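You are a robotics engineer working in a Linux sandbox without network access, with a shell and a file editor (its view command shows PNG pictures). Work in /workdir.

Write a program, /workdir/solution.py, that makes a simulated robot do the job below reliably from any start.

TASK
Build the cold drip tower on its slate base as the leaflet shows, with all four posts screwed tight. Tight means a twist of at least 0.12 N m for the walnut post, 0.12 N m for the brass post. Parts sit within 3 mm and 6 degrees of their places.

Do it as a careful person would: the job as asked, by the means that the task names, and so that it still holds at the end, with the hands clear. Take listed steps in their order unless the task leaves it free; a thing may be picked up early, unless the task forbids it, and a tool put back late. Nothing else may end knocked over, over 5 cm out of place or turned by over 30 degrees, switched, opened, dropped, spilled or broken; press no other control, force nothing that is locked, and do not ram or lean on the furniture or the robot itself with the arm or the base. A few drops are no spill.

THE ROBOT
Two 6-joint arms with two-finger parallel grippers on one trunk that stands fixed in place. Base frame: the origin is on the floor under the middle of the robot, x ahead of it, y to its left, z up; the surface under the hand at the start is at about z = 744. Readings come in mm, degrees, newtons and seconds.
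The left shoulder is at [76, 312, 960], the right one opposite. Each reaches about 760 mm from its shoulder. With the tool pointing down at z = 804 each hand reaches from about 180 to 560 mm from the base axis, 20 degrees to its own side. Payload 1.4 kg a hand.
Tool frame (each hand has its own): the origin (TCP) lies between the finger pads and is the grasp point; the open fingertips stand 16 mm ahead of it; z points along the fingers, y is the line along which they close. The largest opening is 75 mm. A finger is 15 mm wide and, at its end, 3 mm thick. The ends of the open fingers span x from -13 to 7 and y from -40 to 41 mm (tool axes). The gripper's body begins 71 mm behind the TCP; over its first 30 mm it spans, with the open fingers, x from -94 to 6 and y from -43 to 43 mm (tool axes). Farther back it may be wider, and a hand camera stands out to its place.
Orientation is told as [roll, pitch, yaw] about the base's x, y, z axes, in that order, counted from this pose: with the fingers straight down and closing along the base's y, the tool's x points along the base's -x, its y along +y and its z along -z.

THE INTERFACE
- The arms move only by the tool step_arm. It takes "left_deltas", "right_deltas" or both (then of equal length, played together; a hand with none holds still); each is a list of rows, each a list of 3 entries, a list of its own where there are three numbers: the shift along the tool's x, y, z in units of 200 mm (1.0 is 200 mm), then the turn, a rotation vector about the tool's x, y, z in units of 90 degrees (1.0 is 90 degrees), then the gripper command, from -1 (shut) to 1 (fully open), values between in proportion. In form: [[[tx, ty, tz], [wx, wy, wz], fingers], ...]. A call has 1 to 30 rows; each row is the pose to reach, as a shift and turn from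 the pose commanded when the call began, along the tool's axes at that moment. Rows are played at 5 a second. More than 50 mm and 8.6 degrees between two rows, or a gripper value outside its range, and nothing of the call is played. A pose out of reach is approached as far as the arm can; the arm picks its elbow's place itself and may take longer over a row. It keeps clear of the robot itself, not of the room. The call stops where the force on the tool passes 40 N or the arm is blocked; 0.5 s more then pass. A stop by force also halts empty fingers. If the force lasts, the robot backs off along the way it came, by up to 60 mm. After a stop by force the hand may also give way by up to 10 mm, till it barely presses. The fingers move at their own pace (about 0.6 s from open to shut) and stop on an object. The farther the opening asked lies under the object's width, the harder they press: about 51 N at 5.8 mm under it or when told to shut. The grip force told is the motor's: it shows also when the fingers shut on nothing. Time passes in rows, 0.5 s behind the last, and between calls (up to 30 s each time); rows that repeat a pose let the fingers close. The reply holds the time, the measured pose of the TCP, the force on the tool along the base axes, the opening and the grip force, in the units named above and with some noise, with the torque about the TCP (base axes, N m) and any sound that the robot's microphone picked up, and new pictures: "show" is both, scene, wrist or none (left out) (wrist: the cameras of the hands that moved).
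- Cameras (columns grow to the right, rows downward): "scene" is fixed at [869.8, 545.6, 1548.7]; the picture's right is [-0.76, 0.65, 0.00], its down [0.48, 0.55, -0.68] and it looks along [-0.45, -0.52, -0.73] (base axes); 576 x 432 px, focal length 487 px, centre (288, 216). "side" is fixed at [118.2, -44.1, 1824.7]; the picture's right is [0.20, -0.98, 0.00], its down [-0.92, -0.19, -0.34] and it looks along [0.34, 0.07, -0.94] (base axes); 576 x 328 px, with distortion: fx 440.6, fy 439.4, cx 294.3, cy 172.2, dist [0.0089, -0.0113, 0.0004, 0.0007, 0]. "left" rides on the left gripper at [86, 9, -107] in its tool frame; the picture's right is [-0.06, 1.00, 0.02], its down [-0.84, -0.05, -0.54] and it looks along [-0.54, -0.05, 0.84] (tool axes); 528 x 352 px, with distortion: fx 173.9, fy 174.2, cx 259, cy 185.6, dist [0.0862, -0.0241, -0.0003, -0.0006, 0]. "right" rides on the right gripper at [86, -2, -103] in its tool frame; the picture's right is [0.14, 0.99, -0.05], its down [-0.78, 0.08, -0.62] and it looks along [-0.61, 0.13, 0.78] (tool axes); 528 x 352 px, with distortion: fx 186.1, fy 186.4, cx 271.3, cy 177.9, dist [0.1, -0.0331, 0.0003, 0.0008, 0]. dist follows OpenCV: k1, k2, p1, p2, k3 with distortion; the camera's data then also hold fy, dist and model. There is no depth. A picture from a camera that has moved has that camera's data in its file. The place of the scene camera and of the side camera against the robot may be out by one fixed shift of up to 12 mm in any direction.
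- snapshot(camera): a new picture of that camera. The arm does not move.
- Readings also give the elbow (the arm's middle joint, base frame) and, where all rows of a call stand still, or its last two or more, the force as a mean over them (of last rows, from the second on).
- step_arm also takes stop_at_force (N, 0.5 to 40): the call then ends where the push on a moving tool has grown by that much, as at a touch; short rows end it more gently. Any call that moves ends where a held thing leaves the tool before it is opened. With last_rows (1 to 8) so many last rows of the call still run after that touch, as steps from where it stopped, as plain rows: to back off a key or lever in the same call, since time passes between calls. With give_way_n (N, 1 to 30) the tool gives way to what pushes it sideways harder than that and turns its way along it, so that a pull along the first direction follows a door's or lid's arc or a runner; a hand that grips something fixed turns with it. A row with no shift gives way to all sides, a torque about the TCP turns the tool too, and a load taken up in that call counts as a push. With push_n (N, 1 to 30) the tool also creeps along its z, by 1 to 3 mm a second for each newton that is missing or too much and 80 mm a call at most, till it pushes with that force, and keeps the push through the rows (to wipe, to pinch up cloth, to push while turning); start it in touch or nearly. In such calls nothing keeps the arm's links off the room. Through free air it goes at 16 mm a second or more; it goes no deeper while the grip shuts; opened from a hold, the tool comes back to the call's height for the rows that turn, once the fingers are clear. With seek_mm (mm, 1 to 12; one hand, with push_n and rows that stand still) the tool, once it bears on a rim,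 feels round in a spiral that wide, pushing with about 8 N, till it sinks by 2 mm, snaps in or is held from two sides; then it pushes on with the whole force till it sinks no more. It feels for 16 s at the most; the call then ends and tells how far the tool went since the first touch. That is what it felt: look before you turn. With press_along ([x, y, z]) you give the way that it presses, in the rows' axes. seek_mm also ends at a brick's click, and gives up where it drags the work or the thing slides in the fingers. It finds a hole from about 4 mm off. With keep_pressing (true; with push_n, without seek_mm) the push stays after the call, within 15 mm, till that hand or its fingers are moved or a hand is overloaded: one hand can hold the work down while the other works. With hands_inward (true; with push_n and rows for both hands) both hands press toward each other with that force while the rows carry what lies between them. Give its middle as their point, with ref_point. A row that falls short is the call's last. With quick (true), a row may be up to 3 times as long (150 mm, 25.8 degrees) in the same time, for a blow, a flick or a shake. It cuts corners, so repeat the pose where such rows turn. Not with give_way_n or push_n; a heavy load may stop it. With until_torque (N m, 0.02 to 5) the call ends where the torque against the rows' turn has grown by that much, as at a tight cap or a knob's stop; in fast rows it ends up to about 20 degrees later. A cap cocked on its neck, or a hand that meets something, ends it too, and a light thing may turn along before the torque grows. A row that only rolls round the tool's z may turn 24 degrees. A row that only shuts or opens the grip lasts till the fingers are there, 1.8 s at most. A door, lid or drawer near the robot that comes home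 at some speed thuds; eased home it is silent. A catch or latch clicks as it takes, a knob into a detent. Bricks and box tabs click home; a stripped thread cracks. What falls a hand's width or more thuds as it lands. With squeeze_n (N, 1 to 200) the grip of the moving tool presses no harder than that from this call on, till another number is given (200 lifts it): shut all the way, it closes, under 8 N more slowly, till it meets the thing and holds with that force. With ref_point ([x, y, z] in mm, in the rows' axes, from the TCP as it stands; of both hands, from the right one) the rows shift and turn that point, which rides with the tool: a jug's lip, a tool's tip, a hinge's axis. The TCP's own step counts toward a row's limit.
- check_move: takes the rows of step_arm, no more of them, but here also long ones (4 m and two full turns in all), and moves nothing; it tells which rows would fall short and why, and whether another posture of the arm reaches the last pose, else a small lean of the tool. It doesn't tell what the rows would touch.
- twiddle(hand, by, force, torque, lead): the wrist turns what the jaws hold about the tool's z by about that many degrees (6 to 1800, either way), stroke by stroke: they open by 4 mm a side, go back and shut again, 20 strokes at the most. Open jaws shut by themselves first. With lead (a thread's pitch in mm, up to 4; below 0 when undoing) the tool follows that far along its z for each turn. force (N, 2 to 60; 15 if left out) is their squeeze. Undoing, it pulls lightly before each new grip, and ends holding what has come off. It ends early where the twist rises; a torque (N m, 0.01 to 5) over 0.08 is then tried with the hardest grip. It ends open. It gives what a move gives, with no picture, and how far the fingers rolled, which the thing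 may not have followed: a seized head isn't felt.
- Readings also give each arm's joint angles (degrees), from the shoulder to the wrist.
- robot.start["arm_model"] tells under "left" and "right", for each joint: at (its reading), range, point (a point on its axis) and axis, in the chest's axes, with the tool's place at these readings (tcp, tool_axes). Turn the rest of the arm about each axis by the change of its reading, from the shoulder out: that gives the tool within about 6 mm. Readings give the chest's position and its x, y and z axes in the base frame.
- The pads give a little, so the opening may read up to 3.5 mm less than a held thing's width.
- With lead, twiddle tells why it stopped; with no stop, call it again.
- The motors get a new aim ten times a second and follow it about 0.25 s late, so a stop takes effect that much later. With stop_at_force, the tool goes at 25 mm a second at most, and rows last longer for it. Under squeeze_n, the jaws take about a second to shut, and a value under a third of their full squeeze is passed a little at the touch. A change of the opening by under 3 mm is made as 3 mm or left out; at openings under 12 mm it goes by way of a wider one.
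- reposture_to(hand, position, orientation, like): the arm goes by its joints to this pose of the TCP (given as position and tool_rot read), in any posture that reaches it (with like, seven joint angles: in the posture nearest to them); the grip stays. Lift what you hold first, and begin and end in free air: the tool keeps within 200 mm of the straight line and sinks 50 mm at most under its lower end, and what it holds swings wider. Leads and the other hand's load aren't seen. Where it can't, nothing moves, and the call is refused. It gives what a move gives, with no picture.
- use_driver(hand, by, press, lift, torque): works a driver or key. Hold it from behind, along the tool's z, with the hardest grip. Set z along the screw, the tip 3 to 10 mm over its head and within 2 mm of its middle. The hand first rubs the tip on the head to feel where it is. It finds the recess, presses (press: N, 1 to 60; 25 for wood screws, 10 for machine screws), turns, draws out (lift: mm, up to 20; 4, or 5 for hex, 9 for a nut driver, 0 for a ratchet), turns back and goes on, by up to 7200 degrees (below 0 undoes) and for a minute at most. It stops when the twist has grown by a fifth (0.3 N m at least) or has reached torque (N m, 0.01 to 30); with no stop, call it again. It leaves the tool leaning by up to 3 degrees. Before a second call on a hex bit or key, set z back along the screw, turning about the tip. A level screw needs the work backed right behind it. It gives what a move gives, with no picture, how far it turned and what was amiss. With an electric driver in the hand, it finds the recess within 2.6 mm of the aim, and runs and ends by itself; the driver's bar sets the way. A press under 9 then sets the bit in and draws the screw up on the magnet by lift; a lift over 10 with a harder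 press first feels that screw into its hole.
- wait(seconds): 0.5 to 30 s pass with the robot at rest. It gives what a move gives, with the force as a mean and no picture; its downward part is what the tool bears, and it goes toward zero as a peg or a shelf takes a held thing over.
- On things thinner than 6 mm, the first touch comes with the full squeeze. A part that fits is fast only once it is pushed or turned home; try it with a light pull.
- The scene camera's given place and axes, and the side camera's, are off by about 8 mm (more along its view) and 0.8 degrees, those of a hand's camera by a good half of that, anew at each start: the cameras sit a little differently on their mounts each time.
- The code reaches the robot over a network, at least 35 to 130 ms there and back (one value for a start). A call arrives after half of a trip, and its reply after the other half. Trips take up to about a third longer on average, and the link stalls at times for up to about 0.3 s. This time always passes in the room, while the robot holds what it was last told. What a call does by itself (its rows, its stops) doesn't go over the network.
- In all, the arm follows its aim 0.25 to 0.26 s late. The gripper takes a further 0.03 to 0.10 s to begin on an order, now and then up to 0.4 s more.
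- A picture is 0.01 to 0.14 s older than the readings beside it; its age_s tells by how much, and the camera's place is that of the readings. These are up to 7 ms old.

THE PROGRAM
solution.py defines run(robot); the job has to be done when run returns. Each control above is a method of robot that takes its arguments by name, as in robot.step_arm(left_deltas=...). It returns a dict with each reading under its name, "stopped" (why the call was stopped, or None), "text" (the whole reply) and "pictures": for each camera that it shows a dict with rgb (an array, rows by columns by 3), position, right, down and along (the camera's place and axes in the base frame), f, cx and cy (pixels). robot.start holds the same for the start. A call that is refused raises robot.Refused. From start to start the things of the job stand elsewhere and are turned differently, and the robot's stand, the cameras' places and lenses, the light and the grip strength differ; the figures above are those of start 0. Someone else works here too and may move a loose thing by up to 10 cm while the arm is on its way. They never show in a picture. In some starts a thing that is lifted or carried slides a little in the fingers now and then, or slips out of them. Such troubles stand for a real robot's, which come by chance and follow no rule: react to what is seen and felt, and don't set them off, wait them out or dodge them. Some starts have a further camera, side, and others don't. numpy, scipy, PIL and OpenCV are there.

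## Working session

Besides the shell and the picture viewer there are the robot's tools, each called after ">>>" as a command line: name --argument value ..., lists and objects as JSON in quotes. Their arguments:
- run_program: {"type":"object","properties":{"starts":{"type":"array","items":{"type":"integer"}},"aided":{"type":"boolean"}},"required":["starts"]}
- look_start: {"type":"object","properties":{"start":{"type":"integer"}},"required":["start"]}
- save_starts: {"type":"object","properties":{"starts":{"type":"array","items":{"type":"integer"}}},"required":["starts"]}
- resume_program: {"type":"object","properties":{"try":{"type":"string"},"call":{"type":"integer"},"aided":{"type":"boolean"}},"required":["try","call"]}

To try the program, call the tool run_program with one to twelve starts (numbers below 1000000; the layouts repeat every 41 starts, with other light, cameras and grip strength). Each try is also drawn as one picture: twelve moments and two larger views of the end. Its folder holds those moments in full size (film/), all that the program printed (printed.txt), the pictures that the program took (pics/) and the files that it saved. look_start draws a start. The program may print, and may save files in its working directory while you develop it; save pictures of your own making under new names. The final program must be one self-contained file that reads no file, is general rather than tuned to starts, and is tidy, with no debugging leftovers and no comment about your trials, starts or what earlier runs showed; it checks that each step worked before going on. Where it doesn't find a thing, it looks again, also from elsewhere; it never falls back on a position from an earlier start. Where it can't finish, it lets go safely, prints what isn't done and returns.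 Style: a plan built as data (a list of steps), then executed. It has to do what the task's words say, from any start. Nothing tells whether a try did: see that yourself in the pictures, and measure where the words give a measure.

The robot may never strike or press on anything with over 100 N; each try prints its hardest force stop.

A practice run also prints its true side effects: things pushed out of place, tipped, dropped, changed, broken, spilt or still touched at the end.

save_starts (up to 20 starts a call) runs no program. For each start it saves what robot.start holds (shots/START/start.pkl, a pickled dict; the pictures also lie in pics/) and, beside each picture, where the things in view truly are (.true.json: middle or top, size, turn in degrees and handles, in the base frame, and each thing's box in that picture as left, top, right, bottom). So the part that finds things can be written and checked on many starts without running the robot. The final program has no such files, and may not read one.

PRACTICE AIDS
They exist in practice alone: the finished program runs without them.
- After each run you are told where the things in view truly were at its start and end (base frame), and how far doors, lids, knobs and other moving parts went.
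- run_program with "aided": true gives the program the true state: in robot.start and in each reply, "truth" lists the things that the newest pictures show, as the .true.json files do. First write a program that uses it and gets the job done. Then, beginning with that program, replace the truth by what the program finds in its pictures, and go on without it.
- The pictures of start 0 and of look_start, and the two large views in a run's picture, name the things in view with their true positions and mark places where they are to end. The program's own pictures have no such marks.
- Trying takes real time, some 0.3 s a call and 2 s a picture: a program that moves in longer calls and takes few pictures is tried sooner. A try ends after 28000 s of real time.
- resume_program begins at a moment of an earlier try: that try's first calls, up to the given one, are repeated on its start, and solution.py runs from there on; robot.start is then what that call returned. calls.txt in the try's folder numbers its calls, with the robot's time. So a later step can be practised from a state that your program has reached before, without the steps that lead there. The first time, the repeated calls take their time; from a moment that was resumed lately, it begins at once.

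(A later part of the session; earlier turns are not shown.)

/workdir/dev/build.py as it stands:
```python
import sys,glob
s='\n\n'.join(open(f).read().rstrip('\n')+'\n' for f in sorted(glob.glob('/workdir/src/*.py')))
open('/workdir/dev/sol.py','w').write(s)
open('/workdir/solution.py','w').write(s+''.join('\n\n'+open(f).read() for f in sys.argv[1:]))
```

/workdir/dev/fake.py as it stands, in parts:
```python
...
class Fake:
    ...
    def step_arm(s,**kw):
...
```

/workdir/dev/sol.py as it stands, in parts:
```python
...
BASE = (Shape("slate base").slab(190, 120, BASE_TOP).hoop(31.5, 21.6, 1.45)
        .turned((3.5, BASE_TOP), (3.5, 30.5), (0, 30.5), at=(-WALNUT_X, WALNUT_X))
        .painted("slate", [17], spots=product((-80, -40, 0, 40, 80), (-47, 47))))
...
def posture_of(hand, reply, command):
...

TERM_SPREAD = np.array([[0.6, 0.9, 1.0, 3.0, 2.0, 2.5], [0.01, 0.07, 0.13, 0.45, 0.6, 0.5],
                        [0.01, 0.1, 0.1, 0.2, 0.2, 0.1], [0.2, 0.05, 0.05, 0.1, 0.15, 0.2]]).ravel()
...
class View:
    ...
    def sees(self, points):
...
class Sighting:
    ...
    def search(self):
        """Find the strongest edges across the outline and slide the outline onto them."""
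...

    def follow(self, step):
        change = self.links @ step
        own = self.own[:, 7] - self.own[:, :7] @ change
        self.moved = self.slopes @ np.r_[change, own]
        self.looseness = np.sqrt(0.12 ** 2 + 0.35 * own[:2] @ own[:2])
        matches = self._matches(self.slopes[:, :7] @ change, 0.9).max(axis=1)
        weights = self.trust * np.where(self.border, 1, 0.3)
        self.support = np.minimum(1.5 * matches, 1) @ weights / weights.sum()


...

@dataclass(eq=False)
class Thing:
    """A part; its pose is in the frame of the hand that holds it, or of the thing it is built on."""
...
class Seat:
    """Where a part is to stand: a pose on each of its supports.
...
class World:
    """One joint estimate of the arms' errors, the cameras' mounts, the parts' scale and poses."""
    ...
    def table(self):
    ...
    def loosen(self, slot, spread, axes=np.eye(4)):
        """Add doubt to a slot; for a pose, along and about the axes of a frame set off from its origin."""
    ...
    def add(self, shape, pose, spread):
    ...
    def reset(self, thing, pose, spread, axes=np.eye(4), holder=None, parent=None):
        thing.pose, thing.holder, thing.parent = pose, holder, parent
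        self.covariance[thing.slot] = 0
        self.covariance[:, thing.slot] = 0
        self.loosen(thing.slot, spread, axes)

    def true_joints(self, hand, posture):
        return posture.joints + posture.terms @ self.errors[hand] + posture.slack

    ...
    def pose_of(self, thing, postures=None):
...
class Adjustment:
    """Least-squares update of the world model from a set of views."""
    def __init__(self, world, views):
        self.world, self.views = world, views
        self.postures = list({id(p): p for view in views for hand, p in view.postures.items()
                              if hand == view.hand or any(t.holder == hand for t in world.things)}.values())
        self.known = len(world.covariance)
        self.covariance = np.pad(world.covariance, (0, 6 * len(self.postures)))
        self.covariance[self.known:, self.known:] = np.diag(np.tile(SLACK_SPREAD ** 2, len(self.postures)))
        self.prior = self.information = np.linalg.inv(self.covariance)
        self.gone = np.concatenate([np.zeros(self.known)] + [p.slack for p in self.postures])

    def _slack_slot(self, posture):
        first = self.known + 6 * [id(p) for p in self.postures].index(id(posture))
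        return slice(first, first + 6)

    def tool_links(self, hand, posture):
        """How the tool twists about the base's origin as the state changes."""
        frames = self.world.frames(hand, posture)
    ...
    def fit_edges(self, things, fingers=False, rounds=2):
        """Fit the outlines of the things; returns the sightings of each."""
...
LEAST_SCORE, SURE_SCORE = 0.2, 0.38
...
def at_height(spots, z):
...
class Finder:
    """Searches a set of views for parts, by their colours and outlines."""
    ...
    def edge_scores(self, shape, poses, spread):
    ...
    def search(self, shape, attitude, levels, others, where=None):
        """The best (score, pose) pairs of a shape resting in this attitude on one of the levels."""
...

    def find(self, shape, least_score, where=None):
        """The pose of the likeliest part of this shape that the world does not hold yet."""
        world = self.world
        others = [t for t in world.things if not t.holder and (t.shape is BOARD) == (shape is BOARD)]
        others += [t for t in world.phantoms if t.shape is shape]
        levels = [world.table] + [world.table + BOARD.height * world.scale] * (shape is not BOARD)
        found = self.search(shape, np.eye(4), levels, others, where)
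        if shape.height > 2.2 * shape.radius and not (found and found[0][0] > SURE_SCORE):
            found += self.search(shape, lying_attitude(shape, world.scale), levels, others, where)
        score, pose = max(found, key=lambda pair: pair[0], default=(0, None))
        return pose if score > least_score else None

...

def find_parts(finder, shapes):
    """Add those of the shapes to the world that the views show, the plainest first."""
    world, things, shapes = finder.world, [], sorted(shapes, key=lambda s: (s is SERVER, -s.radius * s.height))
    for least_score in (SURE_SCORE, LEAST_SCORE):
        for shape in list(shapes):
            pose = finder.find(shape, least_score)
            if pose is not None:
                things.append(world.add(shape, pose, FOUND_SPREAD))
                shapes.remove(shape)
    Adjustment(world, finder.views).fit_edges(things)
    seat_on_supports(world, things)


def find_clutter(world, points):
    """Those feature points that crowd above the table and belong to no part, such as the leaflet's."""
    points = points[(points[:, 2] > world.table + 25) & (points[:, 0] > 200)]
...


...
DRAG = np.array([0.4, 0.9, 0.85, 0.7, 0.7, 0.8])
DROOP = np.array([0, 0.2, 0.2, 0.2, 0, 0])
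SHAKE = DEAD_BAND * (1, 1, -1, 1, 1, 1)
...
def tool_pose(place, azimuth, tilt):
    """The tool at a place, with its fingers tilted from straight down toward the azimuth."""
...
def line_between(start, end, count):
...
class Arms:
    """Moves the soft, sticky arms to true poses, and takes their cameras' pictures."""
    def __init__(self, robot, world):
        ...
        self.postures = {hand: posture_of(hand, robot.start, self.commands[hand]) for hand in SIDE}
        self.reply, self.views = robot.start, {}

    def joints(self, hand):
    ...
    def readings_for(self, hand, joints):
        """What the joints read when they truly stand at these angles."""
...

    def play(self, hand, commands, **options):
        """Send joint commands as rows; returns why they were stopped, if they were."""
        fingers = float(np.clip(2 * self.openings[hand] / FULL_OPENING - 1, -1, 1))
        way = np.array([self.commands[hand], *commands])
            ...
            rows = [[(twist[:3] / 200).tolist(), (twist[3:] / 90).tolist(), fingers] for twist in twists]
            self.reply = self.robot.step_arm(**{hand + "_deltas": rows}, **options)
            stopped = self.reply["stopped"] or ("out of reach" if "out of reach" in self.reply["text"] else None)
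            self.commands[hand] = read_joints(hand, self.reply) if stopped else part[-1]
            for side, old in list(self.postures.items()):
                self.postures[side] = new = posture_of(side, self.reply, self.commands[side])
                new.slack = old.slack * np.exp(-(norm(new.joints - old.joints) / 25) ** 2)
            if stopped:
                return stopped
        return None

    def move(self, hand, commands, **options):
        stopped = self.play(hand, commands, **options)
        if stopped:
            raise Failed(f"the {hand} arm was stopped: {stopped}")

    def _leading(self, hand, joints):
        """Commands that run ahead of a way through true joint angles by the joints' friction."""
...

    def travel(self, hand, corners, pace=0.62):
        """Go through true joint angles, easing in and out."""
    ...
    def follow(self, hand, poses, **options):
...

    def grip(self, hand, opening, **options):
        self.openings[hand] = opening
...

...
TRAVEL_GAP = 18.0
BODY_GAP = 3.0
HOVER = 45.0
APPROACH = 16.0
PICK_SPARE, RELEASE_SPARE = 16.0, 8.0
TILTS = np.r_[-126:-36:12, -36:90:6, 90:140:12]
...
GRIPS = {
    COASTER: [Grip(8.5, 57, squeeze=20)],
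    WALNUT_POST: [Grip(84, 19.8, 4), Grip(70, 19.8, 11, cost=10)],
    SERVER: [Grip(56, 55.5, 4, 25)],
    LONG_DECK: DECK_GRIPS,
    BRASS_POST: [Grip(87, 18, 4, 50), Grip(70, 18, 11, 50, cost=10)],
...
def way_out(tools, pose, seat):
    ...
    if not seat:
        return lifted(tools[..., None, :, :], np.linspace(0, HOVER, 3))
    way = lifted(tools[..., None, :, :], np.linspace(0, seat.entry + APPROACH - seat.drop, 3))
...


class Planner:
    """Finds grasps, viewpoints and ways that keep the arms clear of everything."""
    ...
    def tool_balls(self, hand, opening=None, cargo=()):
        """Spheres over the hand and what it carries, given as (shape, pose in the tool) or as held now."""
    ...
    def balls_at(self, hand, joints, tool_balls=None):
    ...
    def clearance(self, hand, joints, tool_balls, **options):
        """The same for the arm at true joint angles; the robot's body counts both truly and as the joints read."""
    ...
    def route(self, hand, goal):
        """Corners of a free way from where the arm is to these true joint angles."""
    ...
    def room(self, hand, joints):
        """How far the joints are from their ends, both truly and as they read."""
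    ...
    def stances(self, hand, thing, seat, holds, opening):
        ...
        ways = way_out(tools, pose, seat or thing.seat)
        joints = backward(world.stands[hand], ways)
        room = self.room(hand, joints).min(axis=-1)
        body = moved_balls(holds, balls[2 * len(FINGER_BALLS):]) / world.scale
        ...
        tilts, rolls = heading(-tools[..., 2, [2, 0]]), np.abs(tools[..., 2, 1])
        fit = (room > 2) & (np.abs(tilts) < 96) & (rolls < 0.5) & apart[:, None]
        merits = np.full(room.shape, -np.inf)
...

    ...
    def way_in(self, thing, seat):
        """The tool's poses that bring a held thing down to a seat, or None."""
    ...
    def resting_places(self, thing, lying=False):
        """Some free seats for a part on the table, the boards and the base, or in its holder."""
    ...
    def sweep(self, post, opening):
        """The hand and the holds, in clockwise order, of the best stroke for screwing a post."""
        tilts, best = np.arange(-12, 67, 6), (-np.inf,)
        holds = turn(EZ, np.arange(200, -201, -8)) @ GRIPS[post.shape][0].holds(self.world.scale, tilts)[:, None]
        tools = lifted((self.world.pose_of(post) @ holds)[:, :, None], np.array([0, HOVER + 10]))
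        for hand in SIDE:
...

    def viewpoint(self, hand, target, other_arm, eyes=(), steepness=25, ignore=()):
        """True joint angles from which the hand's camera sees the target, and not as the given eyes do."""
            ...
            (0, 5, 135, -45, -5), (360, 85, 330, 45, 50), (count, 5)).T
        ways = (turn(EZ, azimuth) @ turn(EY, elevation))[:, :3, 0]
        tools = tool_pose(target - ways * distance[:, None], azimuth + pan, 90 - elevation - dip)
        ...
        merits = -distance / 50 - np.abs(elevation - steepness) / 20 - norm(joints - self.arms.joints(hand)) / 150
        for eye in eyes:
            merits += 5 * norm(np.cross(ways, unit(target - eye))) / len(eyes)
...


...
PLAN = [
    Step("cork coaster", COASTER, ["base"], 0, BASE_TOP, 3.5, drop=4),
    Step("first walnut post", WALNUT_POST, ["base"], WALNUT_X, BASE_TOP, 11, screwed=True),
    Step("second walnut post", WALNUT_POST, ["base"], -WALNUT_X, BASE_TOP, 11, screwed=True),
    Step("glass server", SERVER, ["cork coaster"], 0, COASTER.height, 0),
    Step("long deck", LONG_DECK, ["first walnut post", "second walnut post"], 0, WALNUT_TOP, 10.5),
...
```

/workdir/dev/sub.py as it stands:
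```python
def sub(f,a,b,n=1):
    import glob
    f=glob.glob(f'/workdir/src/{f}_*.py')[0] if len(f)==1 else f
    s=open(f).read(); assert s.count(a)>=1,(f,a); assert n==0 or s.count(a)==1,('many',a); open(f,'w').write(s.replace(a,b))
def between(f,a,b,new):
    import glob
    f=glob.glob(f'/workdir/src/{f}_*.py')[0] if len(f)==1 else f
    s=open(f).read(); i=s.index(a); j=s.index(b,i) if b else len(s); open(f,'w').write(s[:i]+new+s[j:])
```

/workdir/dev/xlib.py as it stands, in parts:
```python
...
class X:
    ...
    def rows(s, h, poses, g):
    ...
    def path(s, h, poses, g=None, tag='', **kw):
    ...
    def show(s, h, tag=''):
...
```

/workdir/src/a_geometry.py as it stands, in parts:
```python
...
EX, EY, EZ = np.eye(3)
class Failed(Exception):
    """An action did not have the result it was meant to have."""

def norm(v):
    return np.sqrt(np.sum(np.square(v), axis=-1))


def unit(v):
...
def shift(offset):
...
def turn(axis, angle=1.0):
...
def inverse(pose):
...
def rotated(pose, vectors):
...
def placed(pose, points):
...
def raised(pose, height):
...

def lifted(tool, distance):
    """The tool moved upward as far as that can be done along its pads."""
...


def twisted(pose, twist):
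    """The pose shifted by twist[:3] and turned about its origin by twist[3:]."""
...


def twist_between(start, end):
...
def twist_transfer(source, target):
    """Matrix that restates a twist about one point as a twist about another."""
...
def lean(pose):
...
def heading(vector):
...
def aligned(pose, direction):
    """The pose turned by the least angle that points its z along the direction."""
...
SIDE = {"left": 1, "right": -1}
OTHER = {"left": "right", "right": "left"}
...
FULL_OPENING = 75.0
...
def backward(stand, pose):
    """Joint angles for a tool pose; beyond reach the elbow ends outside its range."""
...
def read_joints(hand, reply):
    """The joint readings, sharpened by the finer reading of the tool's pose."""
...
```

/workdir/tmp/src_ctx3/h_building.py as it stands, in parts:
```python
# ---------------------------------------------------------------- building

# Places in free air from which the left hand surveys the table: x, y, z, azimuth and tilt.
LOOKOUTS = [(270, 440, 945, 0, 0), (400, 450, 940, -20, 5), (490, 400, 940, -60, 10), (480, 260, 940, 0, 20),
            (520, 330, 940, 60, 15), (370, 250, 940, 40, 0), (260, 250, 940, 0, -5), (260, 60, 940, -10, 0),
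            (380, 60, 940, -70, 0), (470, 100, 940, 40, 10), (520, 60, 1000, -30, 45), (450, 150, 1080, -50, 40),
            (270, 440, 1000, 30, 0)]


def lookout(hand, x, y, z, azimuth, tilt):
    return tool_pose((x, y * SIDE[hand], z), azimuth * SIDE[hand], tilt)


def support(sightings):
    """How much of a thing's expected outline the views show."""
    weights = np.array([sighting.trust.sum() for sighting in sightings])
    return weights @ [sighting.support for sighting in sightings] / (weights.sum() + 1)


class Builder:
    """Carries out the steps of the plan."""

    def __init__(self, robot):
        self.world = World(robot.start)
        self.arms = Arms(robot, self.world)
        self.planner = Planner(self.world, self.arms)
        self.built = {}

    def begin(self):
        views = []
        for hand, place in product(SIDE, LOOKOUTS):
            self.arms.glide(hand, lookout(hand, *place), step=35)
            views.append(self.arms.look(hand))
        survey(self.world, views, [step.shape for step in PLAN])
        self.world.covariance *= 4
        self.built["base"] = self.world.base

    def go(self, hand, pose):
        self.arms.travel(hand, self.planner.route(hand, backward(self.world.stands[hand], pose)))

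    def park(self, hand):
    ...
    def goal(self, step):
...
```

```bash
cd /workdir && sleep 100; cat tmp/t11.txt; cat > /tmp/e.py <<'E'
import sys; sys.path.insert(0,'/workdir/dev')
from sub import *
between('a','def lifted(','def twisted','''def backed(tool, distance):
    return tool @ shift(np.multiply.outer(distance, -EZ))


''')
sub('f','lifted(tools[..., None, :, :]','raised(tools[..., None, :, :]',0)
sub('f','HOVER = 45.0','LIFT = 45.0\nBACK = 56.0')
sub('f','np.linspace(0, HOVER, 3)','np.linspace(0, LIFT, 3)')
sub('f','lifted((self.world.pose_of(post) @ holds)[:, :, None], np.array([0, HOVER + 10]))','backed((self.world.pose_of(post) @ holds)[:, :, None], (0, BACK))')
sub('f','''        joints = backward(world.stands[hand], ways)
''','''        joints = backward(world.stands[hand], np.concatenate([ways, backed(tools[:, :, None], (BACK / 2, BACK))], axis=2))
''')
sub('f','''(rolls < 0.5) & apart[:, None]''','''(rolls < 0.5) & apart[:, None] & (pose[1, 3] * SIDE[hand] > -260)''')
sub('f','''        """The hand and the holds, in clockwise order, of the best stroke for screwing a post."""''','''        """The hand and its poses about the post's foot, in clockwise order, of the best stroke for screwing."""''')
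sub('f','''(self.world.pose_of(post) @ holds)''','''(shift(self.world.pose_of(post)[:3, 3]) @ holds)''')
between('f','    def viewpoint(','        ways = (turn','''    def widest_opening(self, thing):
        """How far the hand that holds a thing may open where it is."""
        hand = thing.holder
        openings = np.minimum(self.arms.postures[hand].opening + np.array([PICK_SPARE, 12, RELEASE_SPARE]), FULL_OPENING)
        gaps = [self.clearance(hand, self.arms.joints(hand), self.tool_balls(hand, opening), ignore=[thing], grazing=True)
                for opening in openings]
        return openings[np.argmax(np.array(gaps) > min(3, gaps[-1] - 1))]

    def viewpoint(self, hand, target, other_arm, eyes, steepness, lowest):
        """True joint angles from which the hand's camera sees the target, and not as the given eyes do."""
        world, view, count = self.world, self.arms.views[hand], 12000
        azimuth, elevation, distance, pan, dip = self.random.uniform(
            (0, -5, 135, -45, -5), (360, 85, 380, 45, 50), (count, 5)).T
''')
between('f','        for eye in eyes:',None,'''        merits += 6 * np.min([norm(np.cross(ways, unit(target - eye))) for eye in eyes], axis=0, initial=1)
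        fit = (self.room(hand, joints) > 3) & view.sees(surroundings)[1].all(axis=1) & (tools[:, 2, 3] > world.table + lowest)
        order = np.argsort(-merits)
        order = order[fit[order]][:400]
        if len(order) == 0:
            return None
        sights = target - ways[order, None] * np.linspace(34, distance[order], 40, axis=1)[..., None]
        good = self.gaps(at_height(sights, 0), [t for t in world.things if t.shape.clear], other_arm) > 1
        good &= self.clearance(hand, joints[order], self.tool_balls(hand), other_arm=other_arm) > TRAVEL_GAP + 6
        return joints[order[good][0]] if good.any() else None
''')

# vision
sub('c','''    def true_joints(self''','''    def drift(self, things):
        """Allow for what may have changed since the last pictures."""
        for hand in SIDE:
            self.loosen(self.error_slots[hand], 0.015 * TERM_SPREAD)
        for thing in things:
            self.loosen(thing.slot, HELD_DRIFT if thing.holder else BUILT_DRIFT if thing.parent else LOOSE_DRIFT)

    def true_joints(self''')
sub('c','''@dataclass(eq=False)
class Thing:''','''HELD_DRIFT = np.array([0.4, 0.25, 0.4, 0.2, 0.4, 0.2])
BUILT_DRIFT = np.array([0.12, 0.12, 0.08, 0.03, 0.03, 0.05])
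LOOSE_DRIFT = np.array([0.5, 0.5, 0.02, 0.005, 0.005, 0.3])


@dataclass(eq=False)
class Thing:''')
sub('c','''        self.gone = np.concatenate([np.zeros(self.known)] + [p.slack for p in self.postures])
''','''        self.gone = np.concatenate([np.zeros(self.known)] + [p.slack for p in self.postures])
        self.before = [(world, name, copy(getattr(world, name))) for name in ("scale", "errors", "stands", "mounts", "covariance")]
        self.before += [(t, "pose", t.pose) for t in world.things] + [(p, "slack", p.slack) for p in self.postures]

    def undo(self):
        for owner, name, value in self.before:
            setattr(owner, name, copy(value))
''')
sub('d','''    def find(self, shape, least_score, where=None):''','''    def grope(self, thing, spread, axes):
        """Move a thing to where its outline fits best, within a wide spread about its believed pose."""
        carrier = self.world.carrier(thing, self.views[0].postures)
        transfer = twist_transfer(axes[:3, 3], np.zeros(3))
        for size, blurred in ((1, 1), (0.5, 1), (0.25, 1), (0.12, 0), (0.06, 0)):
            twists = np.r_[np.zeros((1, 6)), self.random.normal(size=(int(200 + 1500 * size), 6))] * spread * size
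            tried = twisted(thing.pose, twists @ transfer.T)
            thing.pose = tried[self.edge_scores(thing.shape, carrier @ tried, blurred).argmax()]

    def find(self, shape, least_score, where=None):''')
sub('d','''        found = self.search(shape, np.eye(4), levels, others, where)
''','''        if where is not None and norm(where[:2] - world.base.pose[:2, 3]) < 150:
            levels += [world.pose_of(t)[2, 3] + 2 * t.shape.box[2] * world.scale
                       for t in others if not t.shape.round and (t.parent or t is world.base)]
        found = self.search(shape, np.eye(4), levels, others, where)
''')
sub('d','def find_parts(finder, shapes):','def find_parts(finder, shapes, where=None):')
sub('d','finder.find(shape, least_score)','finder.find(shape, least_score, where)')
sub('d','''def find_clutter(''','''def find_base_again(finder):
    """Locate the base after it has been shifted, with all that stands on it."""
    world, old = finder.world, finder.world.base.pose
    score, pose = (finder.search(BASE, np.eye(4), [world.table], [], old[:3, 3]) + [(0, None)])[0]
    if score < LEAST_SCORE:
        raise Failed("the slate base was not found")
    turned = (heading(pose[:, 0]) - heading(old[:, 0]) + 90) % 180 - 90
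    world.base.pose = twisted(old, np.r_[(pose - old)[:2, 3], 0, 0, 0, turned])
    world.loosen(world.base.slot, 6 * LOOSE_DRIFT)
    Adjustment(world, finder.views).fit_edges([world.base], rounds=3)


def shown_shares(sightings):
    """For each thing that the views should show, how much of its expected outline they do show."""
    shares = {}
    for thing, found in sightings.items():
        weights = np.array([sighting.trust.sum() for sighting in found])
        if weights.sum() > 6:
            shares[thing] = weights @ [sighting.support for sighting in found] / weights.sum()
    return shares


def track(world, views, things, wanted, least_share):
    """Fit the things to the views, searching wider for wanted ones that are missed; returns the shown shares."""
    world.drift(things)
    adjustment = Adjustment(world, views)
    shares = shown_shares(adjustment.fit_edges(things))
    missed = [t for t in wanted if shares.get(t, 1) < least_share + 0.1]
    if missed:
        adjustment.undo()
        for thing in missed:
            if thing.holder or thing.seat:
                axes = shift(-thing.pose[:3, 3]) if thing.holder else np.eye(4)
                spread = np.array((5, 0.5, 5, 1, 10, 1) if thing.holder else (4, 4, 6, 6, 6, 2))
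                Finder(world, views).grope(thing, spread, axes)
                world.loosen(thing.slot, spread / 3, axes)
            else:
                world.loosen((world.base if thing.parent else thing).slot, 7 * LOOSE_DRIFT)
        first, shares = shares, shown_shares(Adjustment(world, views).fit_edges(things, rounds=3))
        if sum(shares.get(t, 0) - max(first[t] + 0.08, least_share) for t in missed) < 0:
            adjustment.undo()
            Adjustment(world, views).fit_edges([t for t in things if first.get(t, 1) >= least_share])
            return first
    return shares


def find_clutter(''')

# motion
sub('e','DROOP = np.array([0, 0.2, 0.2, 0.2, 0, 0])','DROOP = np.array([0, 0.42, 0, 0.25, 0, 0])')
sub('e','''        self.reply, self.views = robot.start, {}
''','''        self.reply, self.views, self.adrift = robot.start, {}, set()
''')
between('e','    def play(','        fingers =','''    def move(self, hand, commands, **options):
        """Send joint commands as rows."""
''')
between('e','            self.reply = self.robot.step_arm','    def _leading','''            try:
                self.reply = self.robot.step_arm(**{hand + "_deltas": rows}, **options)
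            except self.robot.Refused as refusal:
                raise Failed(f"a move of the {hand} arm was refused: {refusal}") from refusal
            stopped = self.reply["stopped"] or ("out of reach" if "out of reach" in self.reply["text"] else None)
            self.commands[hand] = read_joints(hand, self.reply) if stopped else part[-1]
            for side, old in list(self.postures.items()):
                self.postures[side] = new = posture_of(side, self.reply, self.commands[side])
                new.slack = old.slack * np.exp(-(norm(new.joints - old.joints) / 25) ** 2)
            if stopped:
                self.adrift.add(hand)
                raise Failed(f"the {hand} arm was stopped: {stopped}")

''')
between('e','    def follow(','    def grip(','''    def follow(self, hand, poses):
        commands = self._leading(hand, backward(self.world.stands[hand], poses))
        self.move(hand, commands + commands[-1:])

    def glide(self, hand, *poses, step=8.0):
        """Go along straight lines through true poses."""
        way = [self.tool(hand)]
        for pose in poses:
            twist = twist_between(way[-1], pose)
            way.extend(line_between(way[-1], pose, int(max(norm(twist[:3]) / step, norm(twist[3:]) / min(step, 7))) + 1))
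        self.follow(hand, np.array(way[1:]))

    def _shake(self, hand, goals, sizes):
        """Go through joint readings with a shake that frees the joints from their friction; returns the miss."""
        self.move(hand, goals - self.droops[hand] + np.outer(sizes * np.resize((1, 1, -1, -1), len(sizes)), SHAKE))
        return self.postures[hand].joints - goals[-1]

    def settle(self, hand, pose, learning=0.0):
        """Come to rest on a nearby pose; in free air the miss tells how the arm droops."""
        miss = self._shake(hand, self.readings_for(hand, backward(self.world.stands[hand], pose[None])), FADING)
        self.droops[hand] = self.droops[hand] + learning * np.clip(miss, -1, 1)
        return miss

    def lower(self, hand, pose, depth, circling=0.0):
        """Sink slowly from a pose, feeling round in a small circle."""
        count = min(21, int(depth * (2 if circling else 1)) + 2)
        sizes = np.r_[np.full(count, FADING[2]), FADING[4:]]
        shares = np.minimum(np.arange(1, len(sizes) + 1) / count, 1)
        offsets = turn(EZ, 52 * np.arange(len(sizes)))[:, :3, 0] * (circling * (shares < 1))[:, None]
        poses = shift(offsets - np.outer(shares * depth, EZ)) @ pose
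        self._shake(hand, self.readings_for(hand, backward(self.world.stands[hand], poses)), sizes)

    def resume(self, hand):
        """After a stop, find out what the arm's command is by shaking about it."""
        if hand in self.adrift:
            self.adrift.remove(hand)
            self._shake(hand, [self.commands[hand] + self.droops[hand]], FADING)
            self.commands[hand] = self.postures[hand].joints - self.droops[hand]

''')
open('/workdir/src/h_looking.py','w').write('''# ----------------------------------------------------------------- looking

# Places in free air from which the left hand surveys the table: x, y, z, azimuth and tilt.
LOOKOUTS = [(270, 440, 945, 0, 0), (400, 450, 940, -20, 5), (490, 400, 940, -60, 10), (480, 260, 940, 0, 20),
            (520, 330, 940, 60, 15), (370, 250, 940, 40, 0), (260, 250, 940, 0, -5), (260, 60, 940, -10, 0),
            (380, 60, 940, -70, 0), (470, 100, 940, 40, 10), (520, 60, 1000, -30, 45), (450, 150, 1080, -50, 40)]
REST = (260, 460, 1000, 30, 0)
LEAST_SHARE, GONE_SHARE = 0.5, 0.3
NEAR = 140.0


def lookout(hand, x, y, z, azimuth, tilt):
    return tool_pose((x, y * SIDE[hand], z), azimuth * SIDE[hand], tilt)


class Watcher:
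    """Brings the hand cameras to where they see something, and keeps the world model true."""

    def __init__(self, world, arms, planner):
        self.world, self.arms, self.planner = world, arms, planner
        self.least_share = LEAST_SHARE
        self.forgotten = []

    def go(self, hand, pose):
        self.arms.travel(hand, self.planner.route(hand, backward(self.world.stands[hand], pose)))

    def park(self, hand):
        rest = lookout(hand, *REST)
        if norm(twist_between(self.arms.tool(hand), rest)) > 45:
            self.go(hand, rest)
        if self.arms.openings[hand] < FULL_OPENING and hand in self.free_hands():
            self.arms.grip(hand, FULL_OPENING)

    def free_hands(self):
        return [hand for hand in SIDE if all(thing.holder != hand for thing in self.world.things)]

    def middle(self, thing):
        return placed(self.world.pose_of(thing, self.arms.postures), EZ * thing.shape.height * self.world.scale / 2)

    def survey(self, shapes):
        views = []
        for hand in sorted(SIDE, key=lambda hand: -self.arms.tool(hand)[2, 3]):
            tool = self.arms.tool(hand)
            self.arms.glide(hand, raised(tool, max(0, 960 - tool[2, 3])), lookout(hand, *REST), step=30)
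        for hand, place in product(SIDE, LOOKOUTS + [REST]):
            try:
                self.arms.glide(hand, lookout(hand, *place), step=35)
            except Failed:
                self.arms.resume(hand)
            views.append(self.arms.look(hand))
        survey(self.world, views, shapes)
        self.world.covariance *= 4

    def watch(self, hand, target, eyes, steepness, lowest=75, other_way=()):
        """Bring a camera to see the target, clear of the other hand's way; returns whether that was possible."""
        other = OTHER[hand]
        joints = [self.arms.joints(other)] + [backward(self.world.stands[other], pose) for pose in other_way]
        other_arm = self.planner.balls_at(other, np.array(joints)).reshape(-1, 4)
        for _ in range(3):
            viewpoint = self.planner.viewpoint(hand, target, other_arm, eyes, steepness, lowest)
            if viewpoint is not None:
                try:
                    corners = self.planner.route(hand, viewpoint)
                except Failed:
                    continue
                self.arms.travel(hand, corners)
                return True
        return False

    def observe(self, hands, wanted):
        """Take pictures and fit the wanted things and their neighbours; returns the shown shares."""
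        things = [t for t in self.world.things if t in wanted
                  or norm((self.middle(t) - self.middle(wanted[0]))[:2]) < NEAR + t.shape.radius]
        return track(self.world, [self.arms.look(hand) for hand in hands], things, wanted, self.least_share)

    def expect(self, hands, wanted):
        """The same, but the wanted things have to be there."""
        shares = self.observe(hands, wanted)
        for thing in wanted:
            if shares.get(thing, 1) < self.least_share - (0.15 if thing.holder or thing.parent else 0):
                raise Missed(thing)

    def look_around(self, where):
        views, target = [], np.r_[where[:2], self.world.table + 30]
        for hand in self.free_hands():
            if where[1] * SIDE[hand] > -200 or len(self.free_hands()) == 1:
                for steepness in (75, 45, 60, 45):
                    if self.watch(hand, target, [view.eye for view in views], steepness, lowest=170):
                        views.append(self.arms.look(hand))
                self.park(hand)
        return views

    def look_everywhere(self):
        views = []
        for hand in self.free_hands():
            for place in LOOKOUTS + self.planner.random.uniform(-1, 1, (len(LOOKOUTS), 5)) * (30, 60, 10, 30, 5):
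                joints = backward(self.world.stands[hand], lookout(hand, *place))
                if (self.planner.room(hand, joints) > 3
                        and self.planner.clearance(hand, joints, self.planner.tool_balls(hand)) > 1.5 * TRAVEL_GAP):
                    self.go(hand, lookout(hand, *place))
                    views.append(self.arms.look(hand))
            self.park(hand)
        return views

    def forget(self, thing):
        """Take a thing out of the world; a place that has misled twice is passed over from then on."""
        self.world.things.remove(thing)
        ghost = Thing(thing.shape, self.world.pose_of(thing, self.arms.postures), thing.slot)
        if any(t.shape is ghost.shape and norm((t.pose - ghost.pose)[:3, 3]) < 12 for t in self.forgotten):
            self.world.phantoms.append(ghost)
        self.forgotten.append(ghost)

    def seek(self, shapes, where=None):
        """Look for parts around a place, or all over the table."""
        for hand in self.free_hands():
            self.park(hand)
        views = self.look_everywhere() if where is None else self.look_around(where)
        if views and shapes == [BASE]:
            find_base_again(Finder(self.world, views))
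        elif views:
            find_parts(Finder(self.world, views), shapes, where)

    def inspect(self, thing, hand, eyes, loose):
        """Whether a part is where it is believed to be; it and its loose neighbours are sought anew if not."""
        where, shares = self.middle(thing), {}
        for looker, steepness in ((hand, 45), (hand, 70), (OTHER[hand], 45)):
            self.park(OTHER[looker])
            if self.watch(looker, where, eyes, steepness, lowest=100):
                shares = self.observe([looker], [thing])
                eyes = [self.arms.views[looker].eye]
            if thing in shares and not GONE_SHARE < shares[thing] < self.least_share:
                break
        there = shares.get(thing, 0) >= self.least_share
        gone = [t for t in loose if (not there if t is thing else shares.get(t, 1) < GONE_SHARE)]
        for other in gone:
            self.forget(other)
        if gone:
            self.seek([other.shape for other in gone], where)
        return there
''')
sub('a','''def norm(v):''','''class Missed(Failed):
    """The pictures do not show a thing where it is believed to be."""

    def __init__(self, thing):
        super().__init__(f"the {thing.shape.name} is not seen where it should be")
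        self.thing = thing


def norm(v):''')
import os; os.remove('/workdir/src/h_building.py')
open('/workdir/src/i_building.py','w').write('''# ---------------------------------------------------------------- building

ATTEMPTS = 9
FEELING = [0.4, 0.9, 1.4, 1.4, 2.0, 2.0]
MOST_TURNS = 7
LIGHT_SQUEEZE, FIRM_SQUEEZE = 17, 42
TIGHT_TWIST = 0.16


class Builder:
    """Carries out the steps of the plan."""

    def __init__(self, robot):
        self.world = World(robot.start)
        self.arms = Arms(robot, self.world)
        self.planner = Planner(self.world, self.arms)
        self.watcher = Watcher(self.world, self.arms, self.planner)
        self.built = {}
        self.grasp = None

    def begin(self):
        self.watcher.survey([step.shape for step in PLAN])
        self.built["base"] = base = self.world.base
        if base.pose[0, 0] < 0:
            base.pose = base.pose @ turn(EZ, 180)

    def carry_out(self, step):
        """Do one step; each failure is followed by a fresh and somewhat different attempt."""
        failures = []
        for _ in range(ATTEMPTS):
            self.planner.whim = min(len(failures), 4)
            self.watcher.least_share = LEAST_SHARE - 0.03 * min(len(failures), 5)
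            try:
                if failures:
                    self.recover(failures)
                if step.name not in self.built:
                    self.bring(step)
                if step.name in self.built:
                    if step.screwed:
                        self.screw(step)
                    return
            except Failed as failure:
                failures.append(failure)
        raise failures[-1] if failures else Failed(f"no hand can bring the {step.name} to its place")

    def seat_of(self, step):
        scale = self.world.scale
        return Seat([self.built[name] for name in step.on], shift(np.array([step.x, 0, step.z]) * scale),
                    step.entry * scale, step.clear * scale, step.drop)

    def loose(self):
        return [t for t in self.world.things if t.shape in GRIPS and t not in self.built.values()]

    def misfit(self, thing, seat):
        """How far a thing is beside and above a seat, and by what angle it is askew."""
        pose = inverse(self.world.goal(seat)) @ self.world.pose_of(thing, self.arms.postures)
        offset = rotated(self.world.goal(seat), pose[:3, 3])
        turned = 0 if thing.shape.round else abs((heading(pose[:, 0]) + 90) % 180 - 90)
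        return norm(offset[:2]), offset[2], max(lean(pose), turned)

    def is_seated(self, thing, seat, proud=0.0):
        beside, above, askew = self.misfit(thing, seat)
        return beside < 2.3 and -4 < above < 2.5 + proud and askew < 4.5

    def bring(self, step):
        """Carry the step's part to its seat, or to a resting place on the way."""
        seat = self.seat_of(step)
        spares = [self.seat_of(later) for later in PLAN[PLAN.index(step) + 1:][:1] if later.shape is step.shape]
        grasp = self.grasp or self.choose(step.shape, seat, spares)
        thing, proud = grasp.thing, step.drop if step.screwed else 0
        if not self.grasp and not self.is_seated(thing, seat, proud):
            self.pick(grasp)
        if self.grasp:
            self.put(thing, grasp.seat)
        if self.is_seated(thing, seat, proud):
            self.built[step.name] = thing
            self.attach(thing, seat, self.misfit(thing, seat)[1], (0.6, 0.6, 0.8, 0.2, 0.2, 0.4))
        elif grasp.seat.supports == seat.supports and norm((grasp.seat.pose - seat.pose)[:3, 3]) < 5:
            raise Failed(f"the {step.name} does not sit in its place")

    def choose(self, shape, seat, spares):
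        """A grasp of a loose part of this shape that has just been seen from nearby."""
        for _ in range(4):
            things = [t for t in self.loose() if t.shape is shape]
            if not things:
                self.watcher.seek([shape])
                if all(t.shape is not shape for t in self.loose()):
                    self.world.phantoms = []
                    break
                continue
            grasp = max((self.planner.grasp(t, seat, spares) for t in things),
                        key=lambda grasp: grasp.merit + 100 * bool(grasp.thing.seat))
            eye = (self.world.pose_of(grasp.thing) @ grasp.way[0] @ self.world.mounts[grasp.hand])[:3, 3]
            if self.watcher.inspect(grasp.thing, grasp.hand, [eye], self.loose()):
                return self.planner.grasp(grasp.thing, seat, spares)
        raise Failed(f"the {shape.name} was not found")

    def pick(self, grasp):
        world, arms, thing, hand, grip = self.world, self.arms, grasp.thing, grasp.hand, grasp.grip
        if not np.isfinite(grasp.merit):
            raise Failed(f"no hand can take the {thing.shape.name} to its place")

        def stance(back=0.0):
            return backed(world.pose_of(thing) @ grasp.way[0], back)

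        self.watcher.park(OTHER[hand])
        arms.grip(hand, grip.opening(world.scale, PICK_SPARE))
        self.watcher.go(hand, stance(BACK))
        self.watcher.expect([hand], [thing])
        arms.glide(hand, stance(BACK - 12), stance(16))
        arms.settle(hand, stance(16), learning=0.5)
        self.watcher.expect([hand], [thing])
        for _ in range(3):
            arms.settle(hand, stance())
            if norm((stance() - arms.tool(hand))[:3, 3]) < 2.2:
                break
        width = arms.grip(hand, 0, squeeze_n=grip.squeeze)
        if abs(width - grip.width * world.scale) > 4:
            raise Failed(f"the fingers did not close on the {thing.shape.name}")
        miss = twist_between(np.eye(4), inverse(arms.tool(hand)) @ stance()) * (1, 0, 1, 0, 1, 0)
        way, held = world.pose_of(thing) @ grasp.way, twisted(np.eye(4), miss) @ inverse(grasp.way[0])
        spread = (1.5, 1.2, 1.5, 4, 2, 3) if grip.aside else (1.5, 0.6, 1.5, 1, 2.5, 1)
        world.reset(thing, held, spread, shift(EZ * grip.bite - held[:3, 3]), holder=hand)
        self.grasp = grasp
        arms.glide(hand, *way[1:], step=5)
        self.check_grip()
        self.watcher.expect([hand], [thing])

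    def is_gripping(self):
        return self.arms.postures[self.grasp.hand].opening > self.grasp.grip.width * self.world.scale - 5

    def check_grip(self):
        if not self.is_gripping():
            raise Failed(f"the {self.grasp.thing.shape.name} slipped out of the fingers")

    def tool_for(self, thing, near, goal):
        """The tool's pose that brings the held thing to the goal, turned as little as may be from `near`."""
        pose = aligned(near @ thing.pose, goal[:3, 2])
        if not thing.shape.round:
            pose = goal @ turn(EZ, 180 * (pose[:3, 0] @ goal[:3, 0] < 0))
        return shift(goal[:3, 3] - pose[:3, 3]) @ pose @ inverse(thing.pose)

    def put(self, thing, seat):
        """Lower the held thing into a seat under the eyes of both cameras, and let go."""
        world, arms, watcher, hand = self.world, self.arms, self.watcher, thing.holder
        way, hands = self.planner.way_in(thing, seat), [hand]
        if way is None:
            raise Failed(f"the {thing.shape.name} cannot be put down the way it is held")

        def tool(height):
            return self.tool_for(thing, way[-1], raised(world.goal(seat), height))

        def look():
            self.check_grip()
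            watcher.expect(hands, [thing] + seat.supports)
            return self.misfit(thing, seat)

        watcher.park(OTHER[hand])
        target = raised(world.goal(seat), seat.entry + 8)[:3, 3]
        if watcher.watch(OTHER[hand], target, [(way[-2] @ world.mounts[hand])[:3, 3]], 25,
                         other_way=[*way, raised(way[0], 15), backed(way[-1], BACK)]):
            hands.append(OTHER[hand])
            watcher.expect(hands[1:], seat.supports)
        way = shift((tool(seat.drop) - way[-1])[:3, 3]) @ way
        watcher.go(hand, way[0])
        world.loosen(thing.slot, (1.5, 0.2, 1.5, 0.5, 2, 0.5), shift(-thing.pose[:3, 3]))
        look()
        if seat.clear:
            way = way @ inverse(way[-1]) @ tool(seat.drop)
            arms.settle(hand, way[0], learning=0.6)
            look()
            arms.glide(hand, *way[1:-2])
        arms.settle(hand, tool(seat.entry + 10), learning=0.7)
        look()
        for circling in FEELING:
            for learning in (0.4, 0.25):
                arms.settle(hand, tool(seat.entry + 6), learning)
                if look()[0] < 0.7:
                    break
            arms.lower(hand, tool(seat.entry + 3), 9, circling * (seat.entry > seat.drop))
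            beside, above, _ = look()
            if above < seat.entry - 3 or (seat.entry < 5.5 and beside < 1.3 and above < max(2.5, 1.5 * seat.drop)):
                break
        else:
            raise Failed(f"the {thing.shape.name} did not go into its place")
        for extra in (3, 3, 3, 4, 6, 9):
            if above < 2 or (above < seat.drop + 1.5 and seat.drop > 3.5):
                break
            arms.lower(hand, tool(above), min(18, above + extra - seat.drop * (seat.drop > 8)))
            above = look()[1]
        self.let_go(thing, seat, above)
        arms.glide(hand, backed(arms.tool(hand), BACK), step=6)
        watcher.expect(hands, [thing])

    def attach(self, thing, seat, height, spread):
        """Note that a thing stands at this height over a seat."""
        parent = seat.supports[0] if len(seat.supports) == 1 else seat.supports[0].parent
        pose = raised(self.world.goal(seat), height)
        self.world.reset(thing, inverse(self.world.pose_of(parent)) @ pose, spread, parent=parent)

    def let_go(self, thing, seat, above):
        hand = thing.holder
        self.arms.grip(hand, self.planner.widest_opening(thing))
        self.arms.droops[hand], self.grasp = DROOP, None
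        self.attach(thing, seat, min(max(above, 0), 6) / 2, (1.5, 1.5, 2.5, 2, 2, 1))
        thing.seat = seat

    def screw(self, step):
        """Run a post down in light strokes, each begun with a firm twist, until that twist meets resistance."""
        world, arms, post = self.world, self.arms, self.built[step.name]
        opening = GRIPS[post.shape][0].opening(world.scale, 22)
        hand, holds = self.planner.sweep(post, opening)

        def stroke():
            return shift(world.pose_of(post)[:3, 3]) @ holds

        def look():
            world.loosen(post.slot, (0, 0, 0.8, 0, 0, 0))
            world.loosen(world.base.slot, 2 * LOOSE_DRIFT)
            self.watcher.expect([hand], [post, post.parent])

        def twist():
            arms.follow(hand, stroke()[[1, 2, 2]])
            return arms.reply[hand + "_torque"][2]

        self.watcher.park(OTHER[hand])
        self.watcher.go(hand, backed(stroke()[0], BACK))
        arms.grip(hand, opening)
        look()
        idle = []
        for _ in range(3):
            arms.glide(hand, stroke()[0])
            idle.append(twist())
        arms.glide(hand, stroke()[0])
        tight, turned = 0, 0
        while tight < 2 and turned < MOST_TURNS * 360:
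            look()
            arms.grip(hand, 0, squeeze_n=FIRM_SQUEEZE)
            tight = tight + 1 if twist() - np.mean(idle) > TIGHT_TWIST else 0
            if not tight:
                arms.grip(hand, 0, squeeze_n=LIGHT_SQUEEZE)
                arms.follow(hand, stroke()[3:])
            arms.grip(hand, opening)
            back = stroke()[:2 if tight else -1][::-1]
            arms.follow(hand, back)
            turned += STROKE_STEP * len(back)
        arms.glide(hand, backed(stroke()[0], BACK))
        look()
        if self.watcher.watch(hand, self.watcher.middle(post), [arms.views[hand].eye], 20):
            look()
        if tight < 2 or not self.is_seated(post, self.seat_of(step)):
            raise Failed(f"the {step.name} did not come tight")

    def recover(self, failures):
        """Bring the hands into free air after a failure, and look for what has been lost."""
        world, arms, watcher, failure = self.world, self.arms, self.watcher, failures[-1]
        lost = None
        if self.grasp:
            thing, hand, seat = self.grasp.thing, self.grasp.hand, self.grasp.seat
            arms.grip(hand, 0)
            if not self.is_gripping():
                if self.misfit(thing, seat)[0] < 10:
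                    self.attach(thing, seat, 0, (3, 3, 3, 4, 4, 2))
                    thing.seat = seat
                else:
                    lost = thing.shape, watcher.middle(thing)
                    world.things.remove(thing)
                arms.droops[hand], self.grasp = DROOP, None
        for hand in SIDE:
            self.withdraw(hand)
        if lost:
            watcher.seek([lost[0]], lost[1])
        elif isinstance(failure, Missed) and failure.thing in self.built.values():
            if self.grasp:
                watcher.park(self.grasp.hand)
            watcher.seek([BASE], world.base.pose[:3, 3])
        elif self.grasp and len(failures) % 2 == 0:
            self.set_down()

    def withdraw(self, hand):
        arms, planner = self.arms, self.planner
        empty = hand in self.watcher.free_hands()
        if empty and arms.openings[hand] == 0:
            arms.grip(hand, min(FULL_OPENING, arms.postures[hand].opening + RELEASE_SPARE))
        if planner.clearance(hand, arms.joints(hand), planner.tool_balls(hand)) < 8:
            poses = backed(arms.tool(hand), np.linspace(BACK, 8, 7)) if empty else raised(arms.tool(hand), np.linspace(LIFT, 5, 5))
            poses = poses[planner.room(hand, backward(self.world.stands[hand], poses)) > 1]
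            if len(poses):
                arms.glide(hand, poses[0], step=6)
        arms.resume(hand)

    def set_down(self):
        """Put the held thing on any free place."""
        thing = self.grasp.thing
        for lying in (False, True):
            for seat in self.planner.resting_places(thing, lying):
                if self.planner.way_in(thing, seat) is not None:
                    self.grasp.seat = seat
                    return self.put(thing, seat)
        raise Failed(f"no place was found to set the {thing.shape.name} down")

    def finish(self):
        """Leave the hands empty and clear of the work."""
        for _ in range(3):
            try:
                for hand in SIDE:
                    self.withdraw(hand)
                if self.grasp and self.is_gripping():
                    self.set_down()
                for hand in SIDE:
                    self.watcher.park(hand)
                return
            except Failed as failure:
                print(f"While clearing the hands: {failure}.")


def run(robot):
    builder, steps = Builder(robot), list(PLAN)
    try:
        builder.begin()
        while steps:
            builder.carry_out(steps[0])
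            steps.pop(0)
    except Failed as failure:
        print(f"Stopped, because {failure}. Not done: {', '.join(step.name for step in steps)}.")
    if builder.built:
        builder.finish()
''')
sub('c','thing.pose, thing.holder, thing.parent = pose, holder, parent','thing.pose, thing.holder, thing.parent, thing.seat = pose, holder, parent, None')
sub('f','np.arange(200, -201, -8)','np.arange(200, -201, -STROKE_STEP)')
sub('f','PICK_SPARE, RELEASE_SPARE =','STROKE_STEP = 8\nPICK_SPARE, RELEASE_SPARE =')
sub('g','11, screwed=True','11, drop=4, screwed=True',0)
E
python3 /tmp/e.py && python3 dev/build.py && python3 -c "import sys; sys.path.insert(0,'dev'); import sol"
```

```text
0 [502, -83] -179: sw104/36 sw96/48 fin:l90g-31
3 [492, -71] 10: sw112/36 sw88/42 dec:r42g-25 fin:l48R-42
10 [461, -69] -95:
13 [402, -115] 160: noz:r0R-30
17 [436, 47] 175: dec:l0g-21 sw96/30 dec:r12R-33 [noz -inf [ 568. -259.] pick  place l30..66 r36..66]
24 [499, -74] -171: sw112/36 sw96/42 fin:r48R-44
25 [530, -48] -7: sw96/42 [dec -inf [364.  15.] pick  place l30..90 r18..84] sw96/54 sw96/30 fin:r48R-44
31 [481, 35] -103: sw96/24 sw96/30
34 [535, -10] -99: sw96/48 sw104/42 [dec -inf [362.  23.] pick  place l-78..90 r48..90]
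37 [449, -154] -4: fin:r42R-42
40 [446, 39] 170: sw96/42 fin:l42R-39
```

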